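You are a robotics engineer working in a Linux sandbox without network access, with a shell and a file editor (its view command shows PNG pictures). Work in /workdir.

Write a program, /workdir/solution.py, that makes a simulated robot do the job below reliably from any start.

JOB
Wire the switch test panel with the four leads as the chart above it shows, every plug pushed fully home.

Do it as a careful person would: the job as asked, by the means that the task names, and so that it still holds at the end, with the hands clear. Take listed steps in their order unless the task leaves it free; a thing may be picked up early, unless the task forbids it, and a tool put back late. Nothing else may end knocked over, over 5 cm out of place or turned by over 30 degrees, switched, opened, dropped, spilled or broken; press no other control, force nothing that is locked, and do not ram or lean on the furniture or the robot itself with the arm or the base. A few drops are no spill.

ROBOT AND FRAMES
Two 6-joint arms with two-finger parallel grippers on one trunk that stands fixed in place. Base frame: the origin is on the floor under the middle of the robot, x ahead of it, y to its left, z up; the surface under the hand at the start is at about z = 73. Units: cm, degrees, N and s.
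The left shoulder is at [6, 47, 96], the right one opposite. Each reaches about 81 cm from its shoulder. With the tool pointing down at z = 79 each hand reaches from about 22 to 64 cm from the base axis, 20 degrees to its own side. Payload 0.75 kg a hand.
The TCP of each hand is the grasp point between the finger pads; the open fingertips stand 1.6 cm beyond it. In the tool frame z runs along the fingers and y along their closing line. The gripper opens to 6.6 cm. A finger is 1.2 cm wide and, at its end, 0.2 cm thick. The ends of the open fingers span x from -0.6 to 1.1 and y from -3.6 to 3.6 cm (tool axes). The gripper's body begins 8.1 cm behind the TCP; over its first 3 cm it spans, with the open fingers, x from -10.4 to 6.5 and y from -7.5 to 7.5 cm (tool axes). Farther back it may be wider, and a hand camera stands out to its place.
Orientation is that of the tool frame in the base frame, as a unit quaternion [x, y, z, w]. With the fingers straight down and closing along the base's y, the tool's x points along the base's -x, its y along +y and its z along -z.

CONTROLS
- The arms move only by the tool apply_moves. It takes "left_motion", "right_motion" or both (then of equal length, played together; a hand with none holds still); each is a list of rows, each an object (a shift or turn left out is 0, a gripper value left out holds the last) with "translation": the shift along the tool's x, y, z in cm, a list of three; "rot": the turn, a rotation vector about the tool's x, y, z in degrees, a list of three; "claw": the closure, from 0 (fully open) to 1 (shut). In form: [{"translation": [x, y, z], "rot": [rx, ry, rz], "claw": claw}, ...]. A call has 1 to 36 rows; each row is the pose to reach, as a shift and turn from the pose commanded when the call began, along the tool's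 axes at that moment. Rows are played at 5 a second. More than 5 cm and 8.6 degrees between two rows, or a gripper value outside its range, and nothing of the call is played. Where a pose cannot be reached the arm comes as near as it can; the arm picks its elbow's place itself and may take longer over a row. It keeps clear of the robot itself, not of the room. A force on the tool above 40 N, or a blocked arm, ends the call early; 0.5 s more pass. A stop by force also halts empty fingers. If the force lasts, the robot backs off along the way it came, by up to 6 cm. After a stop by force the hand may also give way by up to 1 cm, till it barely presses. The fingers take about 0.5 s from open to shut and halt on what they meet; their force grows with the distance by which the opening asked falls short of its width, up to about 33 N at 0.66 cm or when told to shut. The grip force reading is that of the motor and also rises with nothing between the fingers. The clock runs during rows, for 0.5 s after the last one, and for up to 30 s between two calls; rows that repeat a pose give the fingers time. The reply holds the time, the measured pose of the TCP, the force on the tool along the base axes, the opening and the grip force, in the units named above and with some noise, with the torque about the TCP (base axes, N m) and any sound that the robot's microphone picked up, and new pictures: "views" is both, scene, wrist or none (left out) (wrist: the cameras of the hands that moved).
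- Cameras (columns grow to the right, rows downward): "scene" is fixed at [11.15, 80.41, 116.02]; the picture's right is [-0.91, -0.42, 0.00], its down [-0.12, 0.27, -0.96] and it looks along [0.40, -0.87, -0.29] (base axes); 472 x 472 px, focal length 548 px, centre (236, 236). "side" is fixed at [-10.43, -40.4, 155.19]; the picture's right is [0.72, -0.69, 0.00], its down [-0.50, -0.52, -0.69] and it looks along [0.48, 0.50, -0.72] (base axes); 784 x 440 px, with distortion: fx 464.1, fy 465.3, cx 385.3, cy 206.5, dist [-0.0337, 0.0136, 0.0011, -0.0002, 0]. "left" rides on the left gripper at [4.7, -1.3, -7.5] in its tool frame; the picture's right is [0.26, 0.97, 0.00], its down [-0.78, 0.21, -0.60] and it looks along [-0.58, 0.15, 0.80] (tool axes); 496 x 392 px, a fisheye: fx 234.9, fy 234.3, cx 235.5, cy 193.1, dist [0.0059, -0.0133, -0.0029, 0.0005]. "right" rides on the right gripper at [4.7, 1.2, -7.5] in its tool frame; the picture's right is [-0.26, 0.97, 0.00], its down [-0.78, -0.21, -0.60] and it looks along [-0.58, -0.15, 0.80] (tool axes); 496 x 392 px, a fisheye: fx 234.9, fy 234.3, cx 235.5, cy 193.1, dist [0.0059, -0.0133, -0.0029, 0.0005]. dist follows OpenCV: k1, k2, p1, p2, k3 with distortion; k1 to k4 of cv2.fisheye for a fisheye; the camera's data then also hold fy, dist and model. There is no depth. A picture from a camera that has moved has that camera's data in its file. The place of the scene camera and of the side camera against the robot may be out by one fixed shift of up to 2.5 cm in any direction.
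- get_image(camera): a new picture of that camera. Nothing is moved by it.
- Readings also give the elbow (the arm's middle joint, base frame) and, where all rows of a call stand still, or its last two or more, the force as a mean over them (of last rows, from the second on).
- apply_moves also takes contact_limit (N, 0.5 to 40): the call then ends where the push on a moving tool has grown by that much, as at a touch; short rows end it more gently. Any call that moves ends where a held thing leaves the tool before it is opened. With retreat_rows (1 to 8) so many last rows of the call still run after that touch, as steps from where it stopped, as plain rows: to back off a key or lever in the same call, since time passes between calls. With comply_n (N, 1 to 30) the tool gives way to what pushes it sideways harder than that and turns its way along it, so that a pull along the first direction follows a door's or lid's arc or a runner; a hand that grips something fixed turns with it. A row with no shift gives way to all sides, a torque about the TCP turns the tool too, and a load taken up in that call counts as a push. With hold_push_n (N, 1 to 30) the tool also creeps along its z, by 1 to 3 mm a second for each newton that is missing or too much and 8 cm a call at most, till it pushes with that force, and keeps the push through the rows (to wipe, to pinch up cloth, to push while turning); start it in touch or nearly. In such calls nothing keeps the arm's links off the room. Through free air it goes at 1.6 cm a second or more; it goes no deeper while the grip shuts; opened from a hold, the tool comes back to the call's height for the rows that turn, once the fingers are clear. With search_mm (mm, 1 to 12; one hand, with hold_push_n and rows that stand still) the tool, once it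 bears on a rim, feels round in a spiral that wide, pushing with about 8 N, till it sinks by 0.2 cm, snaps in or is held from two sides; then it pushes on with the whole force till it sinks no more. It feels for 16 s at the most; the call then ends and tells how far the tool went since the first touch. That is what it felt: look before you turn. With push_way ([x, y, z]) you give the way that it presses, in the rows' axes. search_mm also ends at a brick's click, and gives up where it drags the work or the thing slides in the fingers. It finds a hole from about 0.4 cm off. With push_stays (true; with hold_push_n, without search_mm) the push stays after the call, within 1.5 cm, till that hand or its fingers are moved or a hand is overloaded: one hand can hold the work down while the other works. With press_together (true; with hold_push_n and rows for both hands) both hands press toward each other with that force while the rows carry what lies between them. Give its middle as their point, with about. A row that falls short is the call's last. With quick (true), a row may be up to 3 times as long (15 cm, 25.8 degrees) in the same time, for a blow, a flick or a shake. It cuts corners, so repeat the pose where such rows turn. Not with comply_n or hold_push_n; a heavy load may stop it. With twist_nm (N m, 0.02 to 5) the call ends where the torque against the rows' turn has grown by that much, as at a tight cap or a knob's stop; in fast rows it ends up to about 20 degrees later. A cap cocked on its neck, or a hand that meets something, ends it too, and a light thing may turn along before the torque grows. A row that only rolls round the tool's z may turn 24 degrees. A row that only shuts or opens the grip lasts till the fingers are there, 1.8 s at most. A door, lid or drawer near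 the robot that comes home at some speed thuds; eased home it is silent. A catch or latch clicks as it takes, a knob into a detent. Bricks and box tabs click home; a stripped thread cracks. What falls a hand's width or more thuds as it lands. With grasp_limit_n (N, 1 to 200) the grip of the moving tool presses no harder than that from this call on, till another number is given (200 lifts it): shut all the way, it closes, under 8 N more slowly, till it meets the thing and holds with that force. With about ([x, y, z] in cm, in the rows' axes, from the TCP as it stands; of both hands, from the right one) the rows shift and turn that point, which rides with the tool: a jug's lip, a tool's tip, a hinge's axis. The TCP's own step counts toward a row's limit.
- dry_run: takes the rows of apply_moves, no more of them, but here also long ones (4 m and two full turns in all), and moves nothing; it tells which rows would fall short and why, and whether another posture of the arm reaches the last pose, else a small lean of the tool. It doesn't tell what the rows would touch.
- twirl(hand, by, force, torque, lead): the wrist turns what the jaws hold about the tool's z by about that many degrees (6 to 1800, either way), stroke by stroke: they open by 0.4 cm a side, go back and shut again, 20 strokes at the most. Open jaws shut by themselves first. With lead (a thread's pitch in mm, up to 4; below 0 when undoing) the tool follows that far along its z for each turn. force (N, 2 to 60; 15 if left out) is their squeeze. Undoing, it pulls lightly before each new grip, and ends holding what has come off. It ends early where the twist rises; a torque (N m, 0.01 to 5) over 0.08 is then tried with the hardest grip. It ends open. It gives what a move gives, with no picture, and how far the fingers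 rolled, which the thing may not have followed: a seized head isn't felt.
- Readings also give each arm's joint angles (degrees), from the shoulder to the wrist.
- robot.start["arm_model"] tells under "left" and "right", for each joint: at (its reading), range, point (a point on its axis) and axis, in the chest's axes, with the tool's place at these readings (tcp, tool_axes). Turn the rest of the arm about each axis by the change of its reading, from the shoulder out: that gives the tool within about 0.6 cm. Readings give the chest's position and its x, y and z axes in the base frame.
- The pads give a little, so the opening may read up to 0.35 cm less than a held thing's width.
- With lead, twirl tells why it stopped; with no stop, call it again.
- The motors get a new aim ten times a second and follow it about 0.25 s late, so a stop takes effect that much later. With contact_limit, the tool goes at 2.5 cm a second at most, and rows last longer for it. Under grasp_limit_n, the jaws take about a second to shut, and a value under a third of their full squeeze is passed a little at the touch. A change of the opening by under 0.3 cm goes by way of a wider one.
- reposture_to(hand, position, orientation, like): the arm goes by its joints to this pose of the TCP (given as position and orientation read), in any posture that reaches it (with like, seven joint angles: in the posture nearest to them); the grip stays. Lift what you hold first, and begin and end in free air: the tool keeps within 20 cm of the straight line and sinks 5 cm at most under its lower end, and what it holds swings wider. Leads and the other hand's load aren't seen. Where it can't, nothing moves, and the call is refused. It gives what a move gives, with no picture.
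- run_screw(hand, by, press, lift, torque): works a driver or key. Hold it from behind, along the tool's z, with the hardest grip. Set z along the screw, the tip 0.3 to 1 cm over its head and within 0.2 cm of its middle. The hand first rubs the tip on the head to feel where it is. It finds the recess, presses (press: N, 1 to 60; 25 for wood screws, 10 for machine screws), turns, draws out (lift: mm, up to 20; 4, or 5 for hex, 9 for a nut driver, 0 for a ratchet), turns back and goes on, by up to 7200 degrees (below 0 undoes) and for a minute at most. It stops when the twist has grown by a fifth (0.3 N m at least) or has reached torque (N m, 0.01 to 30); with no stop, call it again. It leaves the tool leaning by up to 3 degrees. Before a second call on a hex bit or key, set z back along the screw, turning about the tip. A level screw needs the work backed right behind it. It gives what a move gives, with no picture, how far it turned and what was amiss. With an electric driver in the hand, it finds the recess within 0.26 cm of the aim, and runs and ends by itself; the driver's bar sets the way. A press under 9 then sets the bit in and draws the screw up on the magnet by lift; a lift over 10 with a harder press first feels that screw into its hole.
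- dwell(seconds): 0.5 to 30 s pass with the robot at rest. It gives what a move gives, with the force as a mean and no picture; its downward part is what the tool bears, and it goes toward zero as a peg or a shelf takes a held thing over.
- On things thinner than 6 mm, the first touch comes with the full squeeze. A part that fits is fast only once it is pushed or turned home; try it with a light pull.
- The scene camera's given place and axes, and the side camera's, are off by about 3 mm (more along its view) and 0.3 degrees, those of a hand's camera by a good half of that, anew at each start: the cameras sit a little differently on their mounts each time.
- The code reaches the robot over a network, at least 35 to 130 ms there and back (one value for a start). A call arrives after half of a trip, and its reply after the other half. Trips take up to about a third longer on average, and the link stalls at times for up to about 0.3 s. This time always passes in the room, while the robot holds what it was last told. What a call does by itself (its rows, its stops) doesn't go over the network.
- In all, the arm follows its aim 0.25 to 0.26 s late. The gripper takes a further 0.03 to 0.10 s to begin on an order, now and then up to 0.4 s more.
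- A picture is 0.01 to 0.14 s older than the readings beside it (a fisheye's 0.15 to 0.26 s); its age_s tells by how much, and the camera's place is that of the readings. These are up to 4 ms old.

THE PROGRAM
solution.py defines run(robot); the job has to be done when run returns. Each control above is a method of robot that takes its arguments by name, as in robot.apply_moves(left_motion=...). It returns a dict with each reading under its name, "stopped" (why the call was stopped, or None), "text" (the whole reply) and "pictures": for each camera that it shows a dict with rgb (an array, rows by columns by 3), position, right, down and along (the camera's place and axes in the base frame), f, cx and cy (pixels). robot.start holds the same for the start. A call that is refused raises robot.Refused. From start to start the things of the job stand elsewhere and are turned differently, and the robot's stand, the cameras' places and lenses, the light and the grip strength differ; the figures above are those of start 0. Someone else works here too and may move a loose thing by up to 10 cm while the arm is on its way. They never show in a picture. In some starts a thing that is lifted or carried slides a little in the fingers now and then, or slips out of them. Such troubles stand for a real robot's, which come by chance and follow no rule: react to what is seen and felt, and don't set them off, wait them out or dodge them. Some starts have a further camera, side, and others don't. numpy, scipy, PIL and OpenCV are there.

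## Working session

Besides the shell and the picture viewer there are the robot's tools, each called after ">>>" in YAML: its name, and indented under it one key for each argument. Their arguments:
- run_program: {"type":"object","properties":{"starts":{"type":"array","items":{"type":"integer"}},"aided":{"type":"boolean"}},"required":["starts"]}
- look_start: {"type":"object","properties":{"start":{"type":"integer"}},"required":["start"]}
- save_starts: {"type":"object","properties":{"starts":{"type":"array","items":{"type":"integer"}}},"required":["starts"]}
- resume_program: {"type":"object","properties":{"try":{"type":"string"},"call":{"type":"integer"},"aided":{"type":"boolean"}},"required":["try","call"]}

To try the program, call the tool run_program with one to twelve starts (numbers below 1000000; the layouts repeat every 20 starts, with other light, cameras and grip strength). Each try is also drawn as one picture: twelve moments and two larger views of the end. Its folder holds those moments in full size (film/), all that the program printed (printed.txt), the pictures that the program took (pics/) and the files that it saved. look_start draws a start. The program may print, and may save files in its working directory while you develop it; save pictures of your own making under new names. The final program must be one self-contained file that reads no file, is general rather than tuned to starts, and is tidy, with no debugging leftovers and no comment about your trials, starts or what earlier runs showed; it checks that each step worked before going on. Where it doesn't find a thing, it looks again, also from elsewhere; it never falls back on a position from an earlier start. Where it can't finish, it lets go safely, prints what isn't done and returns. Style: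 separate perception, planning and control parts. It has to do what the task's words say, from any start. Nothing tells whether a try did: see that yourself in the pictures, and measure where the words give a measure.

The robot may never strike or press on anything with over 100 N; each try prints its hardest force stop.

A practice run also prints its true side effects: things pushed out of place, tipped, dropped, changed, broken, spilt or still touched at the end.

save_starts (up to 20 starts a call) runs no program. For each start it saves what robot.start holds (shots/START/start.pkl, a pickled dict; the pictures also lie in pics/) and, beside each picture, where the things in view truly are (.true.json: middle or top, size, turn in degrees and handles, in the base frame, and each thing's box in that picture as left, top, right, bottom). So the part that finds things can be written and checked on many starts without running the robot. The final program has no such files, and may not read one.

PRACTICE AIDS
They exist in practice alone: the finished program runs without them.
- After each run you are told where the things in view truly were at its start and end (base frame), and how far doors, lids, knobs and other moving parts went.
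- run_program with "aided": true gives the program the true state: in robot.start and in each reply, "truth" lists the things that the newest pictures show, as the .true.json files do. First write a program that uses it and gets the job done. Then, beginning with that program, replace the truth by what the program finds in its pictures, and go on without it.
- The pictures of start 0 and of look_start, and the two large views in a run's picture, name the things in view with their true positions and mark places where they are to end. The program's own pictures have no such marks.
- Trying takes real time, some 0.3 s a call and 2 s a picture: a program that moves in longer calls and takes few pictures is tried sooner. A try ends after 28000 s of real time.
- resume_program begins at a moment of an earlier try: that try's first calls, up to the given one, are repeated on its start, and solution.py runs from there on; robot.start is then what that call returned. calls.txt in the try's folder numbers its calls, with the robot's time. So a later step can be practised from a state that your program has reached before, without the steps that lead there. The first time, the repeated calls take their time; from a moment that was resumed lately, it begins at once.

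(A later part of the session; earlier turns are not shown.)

```bash
cd /workdir && cat > tmp/br.sh <<'EOF'
#!/bin/bash
# brief of runs
for r in "$@"; do echo "== $r"; grep -E "SCENE|MOVE|SETBACK|PUSH|PRESS|AGAIN|END|stopped|short|Trace|withdraw" /workdir/runs/$r/notes.txt | sed -E 's/SCENE t=[0-9]+ sim=[0-9]+ ([0-9]+) views \[[0-9, ]*\] (\{[^}]*\})?.*/V\1 \2/; s/MOVE t=[0-9]+ //; s/ q \[.*//; s/array//; s/  +/ /g; s/open 3.2//; s/np.float64//g' | awk '/\] V4 ?$/{next} /PUSH True/{printf " ok(%s)",$5; next} /PUSH False/{printf " no%s",$1; next} /\] V[0-9]/{printf " |%s %s %s %s",$2,$3,$4,$5; next} {printf "\n%s",substr($0,1,200)} END{print ""}'; done
EOF
chmod +x tmp/br.sh; tmp/br.sh 016_start61 016_start48 016_start56 016_start50
```

```text
== 016_start61
 |V6   
[8] black [-12.03 2.02] -15 right tilt 40  cost 2.7 -> (([-22., -4.]), -40)
[23] black [-11.15 8.28] -8 left tilt 40  cost 2.5 -> (([-19., 8.]), 0)
[38] yellow [-14.15 18.8 ] -10 left tilt 40  cost 4.3 -> (([-14.5, 0. ]), -20)
[53] yellow [-14.99 -0.53] -28 right tilt 40  cost 2.9 -> 4 ok(0.0)
[89] yellow [-16.42 17.84] 59 left tilt 40  cost 3.5 -> 2 ok(0.0)
[127] red [-13.07 -6.99] 12 right tilt 40  cost 6.4 -> (([-17.5, 18. ]), 40)
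[142] red [-13.8 -9.09] -46 right tilt 40  cost 2.7 -> (([-22., 12.]), 0)
[157] red [-19.44 18.3 ] 0 left tilt 40 open 1.9 cost 3.0 -> 0 ok(0.0)
[195] red [-19.78 12.55] -87 left tilt 40  cost 2.0 -> 1 ok(0.0)
[232] blue [ -9.54 -17.96] -7 right tilt 40  cost 3.5 -> (([-11.5, -8. ]), 0)
[247] blue [-10.83 -23.78] -30 right tilt 40  cost 2.6 -> 5 ok(0.0)
[285] blue [-5.3 -4.54] 4 right tilt 30  CABLE cost 7.7 -> (([-14.5, -6. ]), 60)
[301] blue [-14.84 -5.02] 66 right tilt 40  cost 2.1 -> 3 ok(0.0)
[338] black [-20.91 -0.93] -18 right tilt 40  cost 4.4 -> (([-19., -20.]), -40)
[353] black [-17.84 6.2 ] 52 right tilt 40  cost 2.1 -> 6 ok(0.0)
[390] black [-18.01 -23.46] -79 right tilt 40  cost 2.0 -> 7 ok(0.0)
[431] MOVE none
[431] END t=1435
== 016_start48
 |V13   
[17] red [-12.68 -2.6 ] 17 right tilt 40  cost 4.9 -> (([-23.5, 4. ]), 0)
[33] red [-15.67 -7.06] 4 right tilt 40  cost 4.1 -> (([-25., -4.]), -40)
[48] blue [-16.14 -16.82] -5 right tilt 40  cost 5.2 -> 3 no[69] ok(0.0)
[104] blue [-15.45 -17.44] -82 right tilt 40  cost 3.8 -> 5 ok(0.0)
[141] black [-11.1 6.9] 0 right tilt 40  cost 6.1 -> (([-14.5, -16. ]), -40)
[156] black [-11.48 10.95] 50 right tilt 40  cost 2.2 -> (([-20.5, -10. ]), 20)
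[172] yellow [-6.75 28.3 ] -19 left tilt 40  cost 7.8 -> (([-10., 28.]), 0)
[188] yellow [-9.34 21.79] -7 left tilt 30  CABLE cost 9.5 -> (([-13., 8.]), 0)
[204] yellow [-10.6 26.66] 36 left tilt 40  cost 5.2 -> 2 no[226] ok(0.0)
[258] yellow [-7.33 2.94] -20 right tilt 30  CABLE cost 9.4 -> (([-8.5, -4. ]), -20)
[273] yellow [-8.33 -3.65] -39 right tilt 40  cost 2.0 -> 4 ok(0.0)
[306] red [-22.86 5.1 ] -21 left tilt 30  CABLE cost 8.0 -> (([-22., 16.]), 0)
[323] red [-22.04 15.84] 8 left tilt 40  cost 3.5 -> (([-19., 22.]), 20)
[339] red [-24.95 -2.62] -62 left tilt 40  FOULED cost 6.6 -> 1 no[362] no[382] no[399] no[417] no[434] no[451] no[469] no[486]
[487] SETBACK the red plug didn't go in 
[498] red [-18.62 24.41] 47 left tilt 40  cost 6.7 -> 0 ok(0.0)
[531] red [-21.55 4.69] -104 left tilt 40 open 2.5 cost 2.9 -> 1 ok(0.0)
[571] black [-16.2 -16.06] 11 right tilt 40  cost 1.4 -> 7 ok(0.0)
[608] black [-18.79 -9.53] 84 right tilt 40  cost 1.6 -> 6 ok(0.0)
[654] MOVE none
[654] END t=1979
== 016_start56
 |V6   
[8] blue [-10.39 -21.35] -19 right tilt 40  cost 2.2 -> (([-14.5, -12. ]), 0)
[23] black [-10.81 6.24] -6 left tilt 40  cost 7.4 -> (([-19., -20.]), -60)
[38] black [-12.08 8.9 ] 51 left tilt 40  cost 4.9 -> 6 no[61] ok(-28.0)
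[93] blue [-12.96 -27.12] -20 right tilt 40  cost 5.2 -> (([-11.5, -28. ]), 20)
[109] black [-18.35 -25.2 ] -89 right tilt 40  cost 2.0 -> 7 no[132] ok(0.0)
[170] yellow [-17.01 21.9 ] 14 left tilt 40  cost 1.6 -> (([-16., 10.]), 0)
[185] yellow [-18.64 23.32] 37 left tilt 40  cost 1.5 -> (([-16., 28.]), 0)
[201] red [-7.62 -0.78] -17 left tilt 40  cost 5.1 -> (([-11.5, 18. ]), 40)
[216] red [-9.25 -6.77] -42 left tilt 40  cost 3.2 -> 1 ok(0.0)
[251] red [-6.72 22.66] 16 left tilt 40  cost 1.2 -> 0 ok(0.0)
[288] yellow [-16.03 10.99] -35 left tilt 40  cost 3.5 -> (([-8.5, 2. ]), -20)
[303] yellow [-15.11 26.73] 65 left tilt 40 open 1.9 cost 3.3 -> 2 ok(0.0)
[342] yellow [-8.06 1.61] -25 left tilt 40  cost 1.6 -> 4 no[362] no[377] no[392] ok(0.0)
[420] blue [-14.09 -12.11] 41 right tilt 40  cost 4.1 -> (([-17.5, -4. ]), 40)
[421] ! ["right hand out of reach, approached as far as the arm can: row 34 (row 34: the arm can't take that pose from this posture; short by 0.3 cm and 1.0 degrees)"]
[421] short True [ 1.61 4. -2.81 -4. 4. 4. ]
[422] ! ["right hand out of reach, approached as far as the arm can: row 1 (row 1: the arm can't take that pose from this posture; short by 0.8 cm and 3.0 degrees)"]
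[422] short False [ 0.03 -0.06 0.04 4. -0.06 -4. ]
[422] SETBACK the right arm didn't get there (out of reach) 
[429] blue [-11.3 -27.84] 2 right tilt 40  cost 4.2 -> (([-19., -14.]), -60)
[445] blue [-13.94 -10.82] -49 left tilt 40  cost 3.3 -> 3 ok(0.0)
[480] blue [-18.06 -14.04] -85 left tilt 40  cost 2.9 -> 5 ok(-15.0)
[518] MOVE none
[518] END t=1617
== 016_start50
 |V13   
[17] yellow [-11.21 22.6 ] -18 left tilt 40  cost 2.0 -> (([-16., 12.]), -20)
[34] red [-14.88 0.19] -2 left tilt 40  cost 5.6 -> (([-19., 20.]), 40)
[49] red [-14.94 -5.84] -38 left tilt 40  cost 2.1 -> 1 ok(0.0) |V12   
[94] red [-18.72 21.3 ] 72 left tilt 40  cost 1.9 -> 0 ok(0.0)
[134] black [-7.03 2.14] 34 left tilt 40  cost 3.1 -> (([-14.5, -12. ]), 0)
[149] black [-13. 4.74] 36 left tilt 40  cost 2.2 -> (([-19., 0.]), 40)
[164] yellow [-16.13 12.18] -43 left tilt 40  cost 3.9 -> (([-17.5, 8. ]), -40)
[180] yellow [-8.94 28.19] 22 left tilt 40  cost 1.9 -> 2 ok(0.0)
[215] yellow [-15.34 1.4 ] -65 left tilt 5  CABLE cost 6.1 -> (([-13., -6.]), -60)
[230] yellow [-12.97 -6. ] -64 left tilt 40  cost 3.6 -> 4 ok(0.0)
[269] blue [ -8.39 -16.91] -11 right tilt 40  cost 4.8 -> (([-16., -6.]), 20)
[285] blue [-15.84 -5.8 ] 35 left tilt 40  cost 4.1 -> 3 ok(0.0)
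[321] blue [-11.47 -20.22] -56 left tilt 40  cost 2.5 -> 5 ok(0.0)
[359] black [-18.92 0.03] 38 left tilt 40  cost 2.6 -> (([-20.5, -8. ]), 40)
[374] black [-14.79 -12.5 ] 32 right tilt 40  cost 1.6 -> 7 ok(0.0)
[411] black [-19.23 -7.93] 88 right tilt 40  cost 2.1 -> 6 no[438] no[453] no[470] no[489] no[503] no[523] no[538] no[561]
[562] SETBACK the black plug didn't go in 
[573] black [-18.81 -7.76] 90 right tilt 40  cost 4.1 -> 6 ok(0.0)
[613] MOVE none
[613] END t=1936
```

View /workdir/runs/016_start48/film.png

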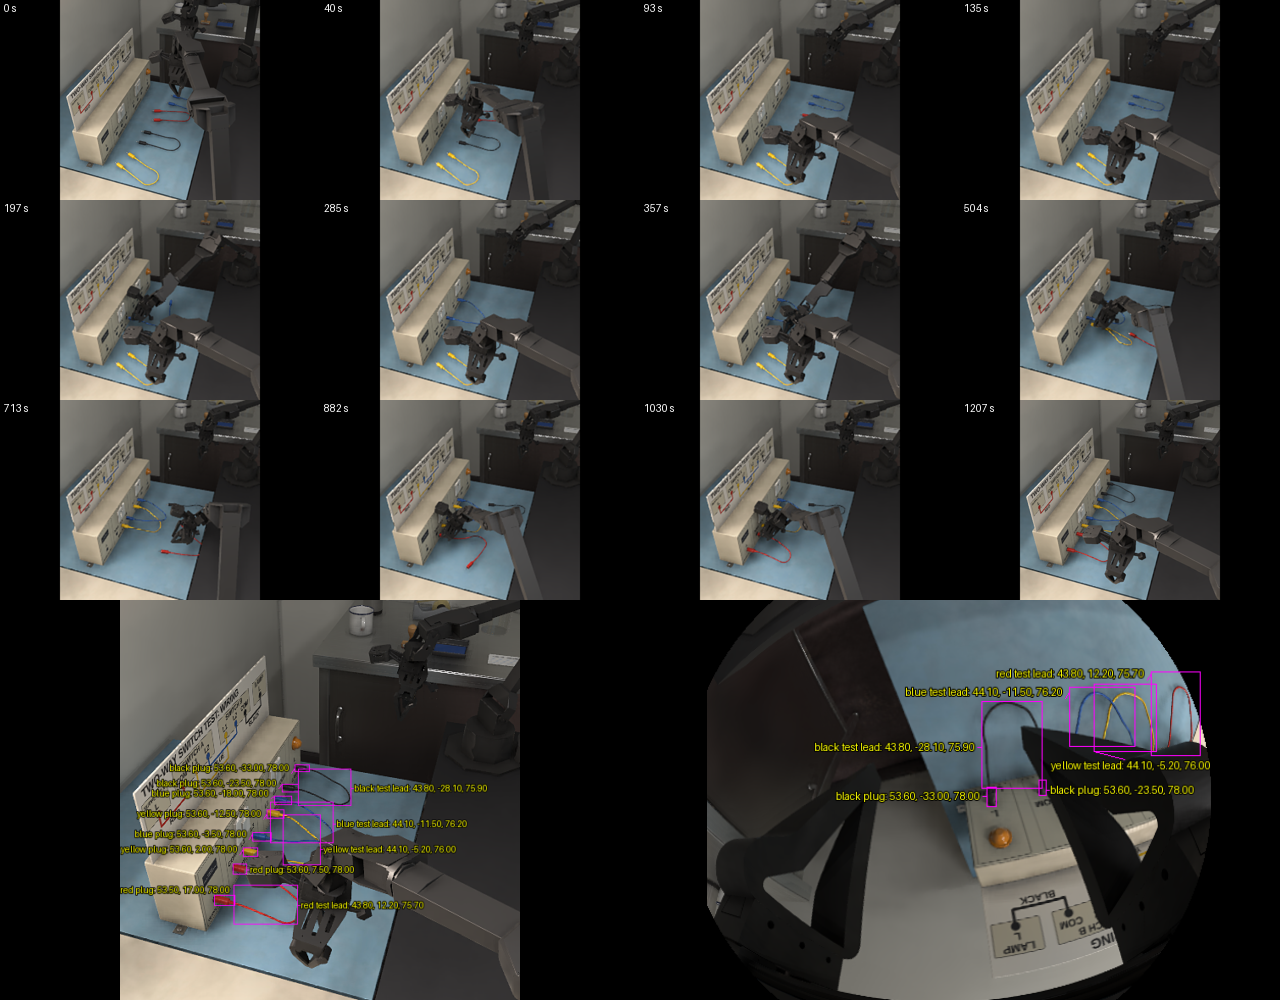

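```bash
cd /workdir && wc -l src/*.py && ls tmp | head -100 && ls runs
```

```text
   151 src/10_geometry.py
    66 src/11_model.py
   277 src/20_panel.py
   198 src/21_plugs.py
   167 src/22_survey.py
    49 src/23_calibration.py
   105 src/30_kinematics.py
   150 src/31_room.py
   441 src/32_moves.py
   155 src/40_arm.py
   133 src/41_hand.py
   219 src/42_handling.py
   197 src/50_job.py
  2308 total
ba.pkl
ba.py
base1.py
br.sh
c1.py
c2.py
cam0.py
cf.py
cf2.py
cm.py
cov.py
d1.py
d2.py
d3.py
d4.py
dev.py
e10.py
e11.py
e12.py
e3.py
e4.py
e4base.py
e5.py
e6.py
e7.py
e8.py
em.py
ff.py
fm.py
ft.py
fx_004_start1.pkl
fx_004_start13.pkl
fx_004_start15.pkl
g1.py
gp.py
h1.py
hook.py
hy1.py
hy2.py
hy3.py
id.py
ih.pkl
ih.py
ih2.py
ih3.py
k1.py
k2.py
k3.py
k4.py
kin.py
lay.py
lay2.py
layouts.pkl
lib.py
m_left.png
m_right.png
m_scene.png
m_side.png
mont.py
mos.npy
ms.py
o2.txt
obs.pkl
ov.py
p1.py
p2.py
p3.py
p4.py
p5.py
pl.py
pl2.py
pl3.py
pu.py
r1.py
r2.py
reach.py
rp.py
s1.txt
s2.txt
sh.py
show.py
sim.py
sim0.png
sim10.png
sim11.png
sim15.png
sim3.png
sim4.png
sim6.png
sim8.png
src_v2
src_v3
src_v4
sv.py
sv1.py
sv2.py
sv3.py
t1.py
t2.py
t3.py
002_start0
003_start0
004_start1
004_start13
004_start15
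005_start13
006_start13
007_start13
008_start13
009_start14
010_start20
010_start21
010_start22
010_start23
010_start24
010_start25
010_start26
010_start27
010_start28
010_start29
011_start24
012_start21
012_start22
012_start29
013_start30
013_start31
013_start32
013_start33
014_start43
014_start44
014_start46
014_start51
015_start51
016_start48
016_start50
016_start56
016_start61
```

```bash
cd /workdir && cat src/10_geometry.py src/11_model.py src/20_panel.py
```

```text
"""Wire the two-way switch test panel as its chart shows.

Units are cm, degrees and N.  The parts, in order: geometry, perception, planning, control, the job.
"""
import contextlib
import copy
import itertools
from dataclasses import dataclass

import cv2
import numpy as np
from scipy import ndimage
from scipy.spatial import ConvexHull, cKDTree
from scipy.spatial.transform import Rotation

# ======================================================================================
# Geometry
# ======================================================================================

SIDES = ("left", "right")
UP = np.array([0.0, 0.0, 1.0])


def turn(axes, angles):
    return Rotation.from_euler(axes, angles, degrees=True).as_matrix()


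def about_z(angle):
    c, s = np.cos(np.radians(angle)), np.sin(np.radians(angle))
    return np.array([[c, -s, 0.0], [s, c, 0.0], [0.0, 0.0, 1.0]])


def about_y(angle):
    c, s = np.cos(np.radians(angle)), np.sin(np.radians(angle))
    return np.array([[c, 0.0, s], [0.0, 1.0, 0.0], [-s, 0.0, c]])


def unit(v):
    return v / np.linalg.norm(v, axis=-1, keepdims=True)


def heading(yaw):
    return np.stack([np.cos(np.radians(yaw)), np.sin(np.radians(yaw)), np.zeros_like(yaw)], axis=-1)


def yaw_of(v):
    return np.degrees(np.arctan2(np.asarray(v)[..., 1], np.asarray(v)[..., 0]))


def wrap(angle):
    return (angle + 180.0) % 360.0 - 180.0


def tool_axes(yaw, tilt, roll=0.0):
    """Fingers down, closing across the heading `yaw`, their tips swung forward by `tilt`."""
    return turn("ZXY", [yaw, roll, -tilt]) @ np.diag([-1.0, 1.0, -1.0])


class Pose:
    """A rigid placement: origin p, and axes as the columns of R."""

    def __init__(self, p=(0.0, 0.0, 0.0), R=None):
        self.p = np.array(p, float)
        self.R = np.eye(3) if R is None else np.array(R, float)

    def __matmul__(self, other):
        return Pose(self.p + self.R @ other.p, self.R @ other.R)

    def inverse(self):
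        return Pose(-self.R.T @ self.p, self.R.T)

    def out(self, points):
        return np.asarray(points, float) @ self.R.T + self.p

    def into(self, points):
        return (np.asarray(points, float) - self.p) @ self.R

    def shifted(self, shift):
        return Pose(self.p + shift, self.R)

    def nudged(self, step):
        """Shifted by step[:3] and turned by the rotation vector step[3:], both in its own axes."""
        return self @ Pose(step[:3], Rotation.from_rotvec(step[3:], degrees=True).as_matrix())

    def step_to(self, other):
        return np.r_[self.into(other.p), Rotation.from_matrix(self.R.T @ other.R).as_rotvec(degrees=True)]

    def toward(self, other, share):
        return self.nudged(self.step_to(other) * share)


class View:
    """One picture with its lens; `pose` places the camera, `reported` is where the robot says it is."""

    def __init__(self, picture):
        self.rgb = picture["rgb"]
        axes = np.column_stack([picture["right"], picture["down"], picture["along"]])
        self.reported = Pose(picture["position"], Rotation.from_matrix(axes).as_matrix())
        self.pose = self.reported
        self.focal = np.array([picture["f"], picture.get("fy", picture["f"])])
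        self.centre = np.array([picture["cx"], picture["cy"]])
        self.lens = np.asarray(picture["dist"], float)
        self.image = self.rgb.astype(np.float32)
        self.tone = np.log(self.image.mean(axis=2) + 8.0)
        self.warmth = cv2.GaussianBlur(np.log((self.image[..., 0] + 8.0) / (self.image[..., 2] + 8.0)), (0, 0), 0.7)
        self.clear = np.ones(self.tone.shape, np.float32)
        self.maps, self.plugs = {}, {}

    def _stretch(self, angle):
        return 1.0 + angle ** 2 * np.polyval(self.lens[::-1], angle ** 2)

    def pixels(self, points, pose=None):
        q = (pose or self.pose).into(points)
        radius = np.hypot(q[..., 0], q[..., 1]) + 1e-9
        angle = np.minimum(np.arctan2(radius, q[..., 2]), 1.6)
        return q[..., :2] * (angle * self._stretch(angle) / radius)[..., None] * self.focal + self.centre

    def rays(self, pixels):
        x = (np.asarray(pixels, float) - self.centre) / self.focal
        radius = np.linalg.norm(x, axis=-1) + 1e-9
        angle = radius
        for _ in range(4):
            angle = radius / self._stretch(angle)
        q = np.concatenate([x * (np.sin(angle) / radius)[..., None], np.cos(angle)[..., None]], axis=-1)
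        return q @ self.pose.R.T

    def on_level(self, pixels, z):
        rays = self.rays(pixels)
        return self.pose.p + rays * ((z - self.pose.p[2]) / rays[..., 2])[..., None]


def sample(image, pixels):
    """The image's values at an array of (column, row) places; 0 outside it."""
    flat = np.asarray(pixels, np.float32).reshape(-1, 2)
    rows = len(flat) // 1024 + 1
    table = np.resize(flat, (rows * 1024, 2)).reshape(rows, 1024, 2)
    values = cv2.remap(image, table, None, cv2.INTER_LINEAR, borderMode=cv2.BORDER_CONSTANT)
    return values.reshape((-1,) + image.shape[2:])[:len(flat)].reshape(np.shape(pixels)[:-1] + image.shape[2:])


def climb(score, start, steps, rounds=4, span=2):
    """Maximise score(rows of parameters) on grids that close in on the best place."""
    best, steps = np.array(start, float), np.array(steps, float)
    grid = np.array(list(itertools.product(range(-span, span + 1), repeat=len(best))), float)
    for _ in range(rounds):
        trials = best + grid * steps
        values = score(trials)
        best, steps = trials[np.argmax(values)], steps / 2.0
    return best, float(values.max())


# ======================================================================================
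# Shapes of the things.  Panel frame: origin at the middle of the face's foot, x into the
# panel, y to the left, z up from the bench.
# ======================================================================================

SOCKET_Y = np.array([25.0, 15.5, 10.0, 4.5, -4.5, -10.0, -15.5, -25.0])
SOCKET_Z = 5.0
SOCKETS = np.array([[0.0, y, SOCKET_Z] for y in SOCKET_Y])
CHART_DOTS = SOCKETS + [9.0, 0.0, 20.5]
DOTS = np.vstack([SOCKETS, CHART_DOTS])
DOT_RADIUS = 0.8
FRAME_SIDES = [(29.2, 20.8), (18.46, 1.52), (-1.54, -18.46), (-20.8, -29.2)]
FRAME_FOOT, FRAME_HEAD = 0.86, 16.49
FACE_FOOT = np.array([(0.0, y, 0.22) for y in np.arange(-28.5, 29.0, 1.5)])
BENCH_Z = 73.0

# Two convex pieces of one finger in the tool frame, y counted outward from its pad.
FINGER = [np.array([(-0.3, 0, 1.6), (0.85, 0, 1.6), (0.85, 0.2, 1.6), (-0.3, 0.2, 1.6), (1.3, 0.3, -4.6),
                    (-1.2, 0.1, -4.6), (1.7, 2.7, -3.4), (-1.2, 2.7, -3.4)]),
          np.array([(1.3, 0.3, -4.6), (-1.2, 0.1, -4.6), (1.7, 2.9, -3.1), (1.7, 3.5, -4.0), (-1.2, 3.5, -4.0),
                    (1.6, 0.8, -8.0), (-1.2, 0.2, -8.0), (1.6, 3.3, -8.0), (-1.0, 3.3, -8.0)])]
# The outline of a fingertip as its hand's camera sees it: outer edge, the end, inner edge.
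FINGERTIP = np.array([(1.19, 1.17, -0.4), (0.85, 0.06, 1.6), (-0.22, 0.06, 1.6), (-0.5, 0.07, -0.4)])


# Plug frame: origin at the middle of the body's front, x along the pin.
COLOURS = ("red", "yellow", "blue", "black")
PLUG_HALF, PLUG_LENGTH, PIN_LENGTH, NECK_LENGTH = 0.645, 3.2, 1.4, 1.0


def lathe(*sections):
    """Corners of a convex solid along x; each section is (x, half width, corner radius)."""
    angles = np.radians([quarter + within for quarter in (0, 90, 180, 270) for within in (1, 45, 89)])
    around = np.column_stack([np.cos(angles), np.sin(angles)])
    return np.vstack([np.column_stack([np.full(len(angles), x), np.sign(around) * (half - radius) + radius * around])
                      for x, half, radius in sections])


PLUG_BODY = lathe((0.0, PLUG_HALF - 0.145, 0.225), (-0.145, PLUG_HALF, 0.37),
                  (0.145 - PLUG_LENGTH, PLUG_HALF, 0.37), (-PLUG_LENGTH, PLUG_HALF - 0.145, 0.225))
PLUG_NECK = lathe((-PLUG_LENGTH, 0.475, 0.475), (-PLUG_LENGTH - NECK_LENGTH, 0.275, 0.275))
PLUG_PIN = lathe((0.0, 0.22, 0.22), (PIN_LENGTH, 0.22, 0.22))
PLUG_TAIL = lathe((-PLUG_LENGTH - NECK_LENGTH + 0.15, 0.3, 0.3), (-PLUG_LENGTH - NECK_LENGTH - 1.5, 0.4, 0.4))
PLUG_MIDDLE = np.array([-PLUG_LENGTH / 2.0, 0.0, 0.0])
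PIN_TIP = np.array([PIN_LENGTH, 0.0, 0.0])
CABLE_ROOT = np.array([-PLUG_LENGTH - NECK_LENGTH, 0.0, 0.0])


def frame_points():
    """Points on the outlines printed round the four fields of the face, and the lines' directions."""
    points, along = [], []
    for left, right in FRAME_SIDES:
        for y in (left, right):
            for z in np.arange(FRAME_FOOT + 0.9, FRAME_HEAD - 0.8, 1.0):
                points.append((0.0, y, z))
                along.append((0.0, 0.0, 1.0))
        for z in (FRAME_FOOT, FRAME_HEAD):
            for y in np.arange(right + 1.0, left - 0.9, 1.25):
                points.append((0.0, y, z))
                along.append((0.0, 1.0, 0.0))
    return np.array(points), np.array(along)


FRAME_POINTS, FRAME_ALONG = frame_points()


# ======================================================================================
# Perception: where a hand's camera is against the panel
# ======================================================================================

LENS_FIELD = 245.0


def fill_hull(mask, view, corners, pose, value):
    """Paint the outline of a convex solid; its edges are traced because the lens bends them."""
    share = np.linspace(0.0, 1.0, 7)[:, None]
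    for a, b, c in ConvexHull(corners).simplices:
        rim = np.vstack([corners[i] + share * (corners[j] - corners[i]) for i, j in ((a, b), (b, c), (c, a))])
        cv2.fillPoly(mask, [np.round(view.pixels(rim, pose)).astype(np.int32)], value)


def mask_own_hand(view, mount, opening, margin=4, fingers=(1.0, -1.0)):
    """Mark as not clear what the hand's own fingers and body and the lens's rim hide."""
    rows, columns = np.indices(view.tone.shape)
    pixels = np.stack([columns, rows], axis=-1)
    clear = np.linalg.norm(pixels - np.array(view.tone.shape[::-1]) / 2.0, axis=-1) < LENS_FIELD
    clear = (clear & (view.rays(pixels) @ view.pose.R @ mount.R[2] > 0.03)).astype(np.uint8)
    for piece, way in itertools.product(FINGER, fingers):
        fill_hull(clear, view, (piece + [0.0, opening / 2.0, 0.0]) * [1.0, way, 1.0], mount, 0)
    view.clear = cv2.erode(clear, cv2.getStructuringElement(cv2.MORPH_ELLIPSE, (2 * margin + 1,) * 2))
    view.clear = view.clear.astype(np.float32)


def mask_balls(view, balls):
    """Mark as not clear what balls (x, y, z, radius) hide."""
    for (column, row), ball in zip(view.pixels(balls[:, :3]), balls):
        radius = 1.2 * view.focal[0] * ball[3] / np.linalg.norm(ball[:3] - view.pose.p)
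        cv2.circle(view.clear, (round(column), round(row)), round(radius), 0.0, -1)


def mask_plug(view, plug):
    """Mark as not clear what a plug hides, with a margin."""
    for solid in (PLUG_BODY, PLUG_PIN, PLUG_TAIL):
        middle = solid.mean(axis=0)
        fill_hull(view.clear, view, plug.out(solid + 0.25 * unit(solid - middle)), view.pose, 0.0)


def fit_mount(views, mount, opening):
    """Shift a hand camera's mount so that the open fingertips fall on their outlines in the pictures."""
    share = np.linspace(0.15, 0.85, 8)[:, None]
    edge = np.vstack([a + share * (b - a) for a, b in zip(FINGERTIP, FINGERTIP[1:])])
    points, normals = [], []
    for way in (1.0, -1.0):
        points.append((edge + [0.0, opening / 2.0, 0.0]) * [1.0, way, 1.0])
        pixels = views[0].pixels(points[-1], mount).reshape(3, -1, 2)
        normal = np.repeat(unit(pixels[:, -1] - pixels[:, 0])[:, ::-1] * [1.0, -1.0], len(share), axis=0)
        outward = pixels.reshape(-1, 2) - pixels.mean(axis=(0, 1))
        normals.append(normal * np.sign((normal * outward).sum(axis=1))[:, None])
    points, normals = np.vstack(points), np.vstack(normals)

    def contrast(shifts):
        pixels = views[0].pixels(points - shifts[:, None], mount)
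        steps = [sample(view.tone, pixels + normals) - sample(view.tone, pixels - normals) for view in views]
        return np.tanh(np.array(steps) / 0.6).mean(axis=(0, 2)) - 0.05 * (shifts ** 2).sum(axis=1)

    rough, _ = climb(contrast, np.zeros(3), [0.08] * 3, rounds=1, span=7)
    shift, strength = climb(contrast, rough, [0.05] * 3, rounds=3)
    return mount.shifted(shift), strength


def peak_offset(before, at, after):
    """Where the parabola through three equally spaced values has its top, from the middle one."""
    return np.clip(0.5 * (before - after) / np.minimum(before - 2.0 * at + after, -1e-9), -0.5, 0.5)


def ink_of(view):
    return np.log(view.image.min(axis=2) + 12.0)


def masked_match(image, clear, pattern):
    """For each place of a pattern on an image: their correlation where the image is clear, and the contrast."""
    image = image - image.mean()

    def total(values, kernel):
        return cv2.matchTemplate(values * clear, kernel, cv2.TM_CCORR)

    count = total(1.0, pattern ** 0) + 1e-3
    image_mean, pattern_mean = total(image, pattern ** 0) / count, total(1.0, pattern) / count
    shared = total(image, pattern) / count - image_mean * pattern_mean
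    image_spread = np.maximum(total(image ** 2, pattern ** 0) / count - image_mean ** 2, 1e-3)
    pattern_spread = np.maximum(total(1.0, pattern ** 2) / count - pattern_mean ** 2, 1e-2)
    return shared / np.sqrt(image_spread * pattern_spread), shared / pattern_spread


def match_dots(view, pose, reach, taken):
    """Sockets and chart dots within `reach` of where `pose` puts them: (indices, pixels, shares seen, number missed)."""
    cell, half = 0.08, 14
    span = half + int(reach / cell) + 1
    down, across = np.mgrid[-span:span + 1, -span:span + 1] * cell
    patch = np.stack([0.0 * down, -across, -down], axis=-1)
    core = (slice(span - half, span + half + 1),) * 2
    disc = np.hypot(down[core], across[core]) < DOT_RADIUS
    rim = (np.abs(np.hypot(down[core], across[core]) - DOT_RADIUS) < 0.15).astype(np.float32)
    stem = (np.abs(across[core]) < 0.2) & (down[core] > 0.0)
    ink = ink_of(view)
    found, missed = [], 0
    for index, dot in enumerate(DOTS):
        places = view.pixels(dot + patch, pose)
        clear = sample(view.clear, places)
        share = cv2.matchTemplate(clear, rim / rim.sum(), cv2.TM_CCORR)
        if index in taken or share.max() < 0.4:
            continue
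        blur = max(1.0, np.linalg.norm(dot - pose.p) / view.focal[0] / cell)
        pattern = cv2.GaussianBlur(1.0 - (disc | stem & (index >= len(SOCKETS))).astype(np.float32), (0, 0), blur)
        score, contrast = masked_match(sample(ink, places), clear, pattern)
        row, column = np.unravel_index(np.argmax(score * (share > 0.25) * (contrast > 0.3)), score.shape)
        inside = 0 < min(row, column) and max(row, column) < len(score) - 1
        if inside and share[row, column] > 0.4 and score[row, column] > 0.95 - 0.15 * share[row, column]:
            y = column + peak_offset(*score[row, column - 1:column + 2]) - (span - half)
            z = row + peak_offset(*score[row - 1:row + 2, column]) - (span - half)
            found.append((index, *view.pixels(dot - [0.0, y * cell, z * cell], pose), share[row, column]))
        else:
            missed += share[span - half, span - half] > 0.97
    found = np.reshape(found, (-1, 4))
    return found[:, 0].astype(int), found[:, 1:3], found[:, 3], missed


def cross_sections(view, pose, points, along, reach):
    """Strips of pixels across lines through the points: (their middles, normals, offsets, pixels, where clear)."""
    middle = view.pixels(points, pose)
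    along = view.pixels(points + 0.45 * along, pose) - middle
    normal = unit(along + 1e-9)[:, ::-1] * [1.0, -1.0]
    steps = np.arange(-reach - 2.5, reach + 2.6, 0.5)
    strip = (middle[:, None, None] + steps[:, None, None] * normal[:, None, None]
             + np.linspace(-1.0, 1.0, 7)[:, None] * along[:, None, None])
    clear = sample(view.clear, strip).min(axis=2) > 0.99
    return middle, normal, steps[5:-5], strip, clear[:, :-10] & clear[:, 10:]


def peaks(strength, valid, steps, least):
    """The best valid peak of each row of `strength`, near ones preferred: (rows that have one, its offsets)."""
    best = 1 + np.argmax((strength * valid / (1.0 + 0.3 * (steps / steps[-1]) ** 2))[:, 1:-1], axis=1)
    rows = np.arange(len(best))
    before, at, after = (strength[rows, best + k] for k in (-1, 0, 1))
    good = valid[rows, best] & (at > least) & (at >= before) & (at >= after)
    return rows[good], (steps[best] + 0.5 * peak_offset(before, at, after))[good]


def match_lines(view, pose, reach):
    """Thin dark lines within `reach` pixels of the printed outlines: (points, pixels, normals, number sought)."""
    middle, normal, steps, strip, clear = cross_sections(view, pose, FRAME_POINTS, FRAME_ALONG, reach)
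    tone, warmth = sample(view.tone, strip).mean(axis=2), sample(view.warmth, strip).mean(axis=2)
    depth = (tone[:, :-10] + tone[:, 10:]) / 2.0 - tone[:, 5:-5]
    on_face = clear & (np.abs(warmth[:, :-10] - warmth[:, 10:]) < 0.14)
    rows, offsets = peaks(depth, on_face & (np.abs(tone[:, :-10] - tone[:, 10:]) < 0.1 + depth) & (depth < 0.7), steps, 0.035)
    return FRAME_POINTS[rows], middle[rows] + offsets[:, None] * normal[rows], normal[rows], int(on_face[:, len(steps) // 2].sum())


def match_foot(view, pose, reach):
    """Where the face meets the mat, within `reach` pixels of where it should: (points, pixels, normals)."""
    middle, normal, steps, strip, clear = cross_sections(view, pose, FACE_FOOT, np.array([0.0, 1.0, 0.0]), reach)
    upward = np.sign(((view.pixels(FACE_FOOT + UP, pose) - middle) * normal).sum(axis=1))[:, None]
    warmth = np.median(sample(view.warmth, strip), axis=2) * upward
    rise = warmth[:, 10:] - warmth[:, :-10]
    rows, offsets = peaks(warmth[:, 7:-3] - warmth[:, 3:-7], clear & (rise > 0.22) & (rise < 0.6), steps, 0.08)
    return FACE_FOOT[rows], middle[rows] + offsets[:, None] * normal[rows], normal[rows]


def spread(cm, degrees):
    return np.diag(np.repeat([cm, degrees], 3) ** 2.0)


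@dataclass
class Fix:
    """A camera's pose in the panel frame, with how well the picture bears it out."""
    pose: Pose
    covariance: np.ndarray
    dots: int = 0
    lines: int = 0
    score: float = 0.0

    def good(self):
        return self.score > 4.0 and (self.dots >= 1 or self.lines >= 10)

    def doubt_at(self, point):
        """How far a point of the panel frame may be from where this pose puts it (one sigma)."""
        lever = np.radians(np.cross(np.eye(3), self.pose.into(point)))
        effect = np.vstack([np.eye(3), lever])
        return float(np.sqrt(np.trace(effect.T @ self.covariance @ effect)))


def pixel_errors(view, guess, step, points, pixels):
    """How far points fall from their pixels for the pose guess.nudged(step), and the slopes of that."""
    errors = np.array([view.pixels(points, guess.nudged(step + 1e-3 * e)) - pixels
                       for e in np.vstack([np.zeros(6), np.eye(6)])])
    return errors[0], np.moveaxis(errors[1:] - errors[0], 0, -1) / 1e-3


def agreed_step(view, guess, prior, reach, taken):
    """The correction of a rough camera pose that most of the dots found near their places agree on."""
    dots, pixels, _, _ = match_dots(view, guess, reach, taken)
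    error, slope = pixel_errors(view, guess, np.zeros(6), DOTS[dots], pixels)
    best, least = np.zeros(6), 3.0 * len(dots)
    for count in (1, 2, 3):
        for some in itertools.combinations(range(len(dots)), count):
            rows = slope[list(some)].reshape(-1, 6)
            step = -np.linalg.solve(rows.T @ rows + prior, rows.T @ error[list(some)].ravel())
            cost = np.minimum(((error + slope @ step) ** 2).sum(axis=1) / 3.0, 3.0).sum() + 0.3 * step @ prior @ step
            if cost < least:
                best, least = step, cost
    return best


def fit_camera(view, guess, covariance, taken=()):
    """Refine a guessed camera pose, known to within `covariance`, on the dots and the outlines."""
    prior = np.linalg.inv(covariance)
    doubt = Fix(guess, covariance).doubt_at([0.0, guess.p[1], SOCKET_Z])
    step = agreed_step(view, guess, prior, np.clip(1.5 * doubt, 0.8, 2.4), taken)
    for dot_reach, line_reach, foot_reach in ((1.3, 10, 24), (0.9, 7, 8), (0.6, 4, 4), (0.4, 2, 2)):
        pose = guess.nudged(step)
        dots, dot_pixels, shares, missed = match_dots(view, pose, dot_reach, taken)
        *lines, sought = match_lines(view, pose, line_reach)
        points, pixels, normals = (np.vstack(parts) for parts in zip(lines, match_foot(view, pose, foot_reach)))
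        trust = np.where(np.arange(len(points)) < len(lines[0]), 1.0, 0.1 * foot_reach)
        points, pixels = np.vstack([DOTS[dots], points]), np.vstack([dot_pixels, pixels])
        tolerance, count = line_reach / 5.0, len(dots)
        for _ in range(5):
            error, slope = pixel_errors(view, guess, step, points, pixels)
            dot_error, line_error = np.linalg.norm(error[:count], axis=1), (error[count:] * normals).sum(axis=1)
            slope = np.vstack([slope[:count].reshape(-1, 6), np.einsum("nij,ni->nj", slope[count:], normals)])
            weight = np.r_[np.repeat(4.0 * shares ** 2 / (1.0 + (dot_error / (2.0 * tolerance)) ** 2), 2),
                           trust / (1.0 + (line_error / tolerance) ** 2) ** 1.5] / (0.25 + tolerance) ** 2
            information = slope.T @ (weight[:, None] * slope) + prior
            pull = slope.T @ (weight * np.r_[error[:count].ravel(), line_error]) + prior @ step
            step = step - np.linalg.solve(information, pull)
    hit_dots, hit_lines = int((dot_error < 1.2).sum()), int((np.abs(line_error[:len(lines[0])]) < 0.7).sum())
    score = 3.0 * hit_dots - 1.5 * (missed + count - hit_dots) + hit_lines - 0.4 * sought
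    return Fix(guess.nudged(step), np.linalg.inv(information), hit_dots, hit_lines, score)


def dark_spots(view, most=40):
    """Pixels of small round spots that are darker than all round them."""
    ink = ink_of(view)
    best = np.zeros(ink.shape, np.float32)
    for radius in (4, 6, 9):
        smooth = cv2.GaussianBlur(ink, (0, 0), radius / 3.0)
        ring = np.zeros((2 * radius + 5,) * 2, np.uint8)
        cv2.circle(ring, (radius + 2,) * 2, radius + 2, 1)
        best = np.maximum(best, cv2.erode(smooth, ring) - smooth)
    best = cv2.GaussianBlur(best, (0, 0), 1.0) * view.clear
    rows, columns = np.nonzero((best == ndimage.maximum_filter(best, 9)) & (best > 0.2))
    order = np.argsort(-best[rows, columns])[:most]
    return np.column_stack([columns, rows])[order].astype(float)


def search_panel(view):
    """Find the panel with no guess of its place: each pair of spots is tried as each pair of sockets."""
    spots = dark_spots(view)
    view.pose = view.reported
    ground = view.on_level(spots, BENCH_Z + SOCKET_Z) - view.pose.p
    falling = np.nonzero(view.rays(spots)[:, 2] < -0.1)[0]
    guesses = []
    for a, b in itertools.permutations(falling, 2):
        row = ground[a] - ground[b]
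        yaw = yaw_of(row) - 90.0
        if abs(yaw) > 40.0:
            continue
        for i, j in itertools.combinations(range(len(SOCKETS)), 2):
            scale = (SOCKET_Y[i] - SOCKET_Y[j]) / np.linalg.norm(row)
            if 0.8 < scale < 1.25 and 1 < j - i < 5:
                axes = turn("z", yaw)
                pose = Pose(view.pose.p + scale * ground[a] - axes @ SOCKETS[i], axes).inverse() @ view.pose
                gap = np.linalg.norm(view.pixels(DOTS, pose)[:, None] - spots, axis=-1).min(axis=1)
                guesses.append((np.exp(-(gap / np.repeat([4.0, 12.0], len(SOCKETS))) ** 2).sum(), pose))
    tried, best = [], None
    for _, pose in sorted(guesses, key=lambda guess: -guess[0]):
        if len(tried) < 6 and all(np.linalg.norm(pose.p - other.p) > 3.0 for other in tried):
            tried.append(pose)
            fix = fit_camera(view, pose, spread(2.0, 5.0))
            best = fix if best is None or fix.score > best.score else best
    return best if best is not None and best.dots >= 5 and best.score > 25.0 else None
```

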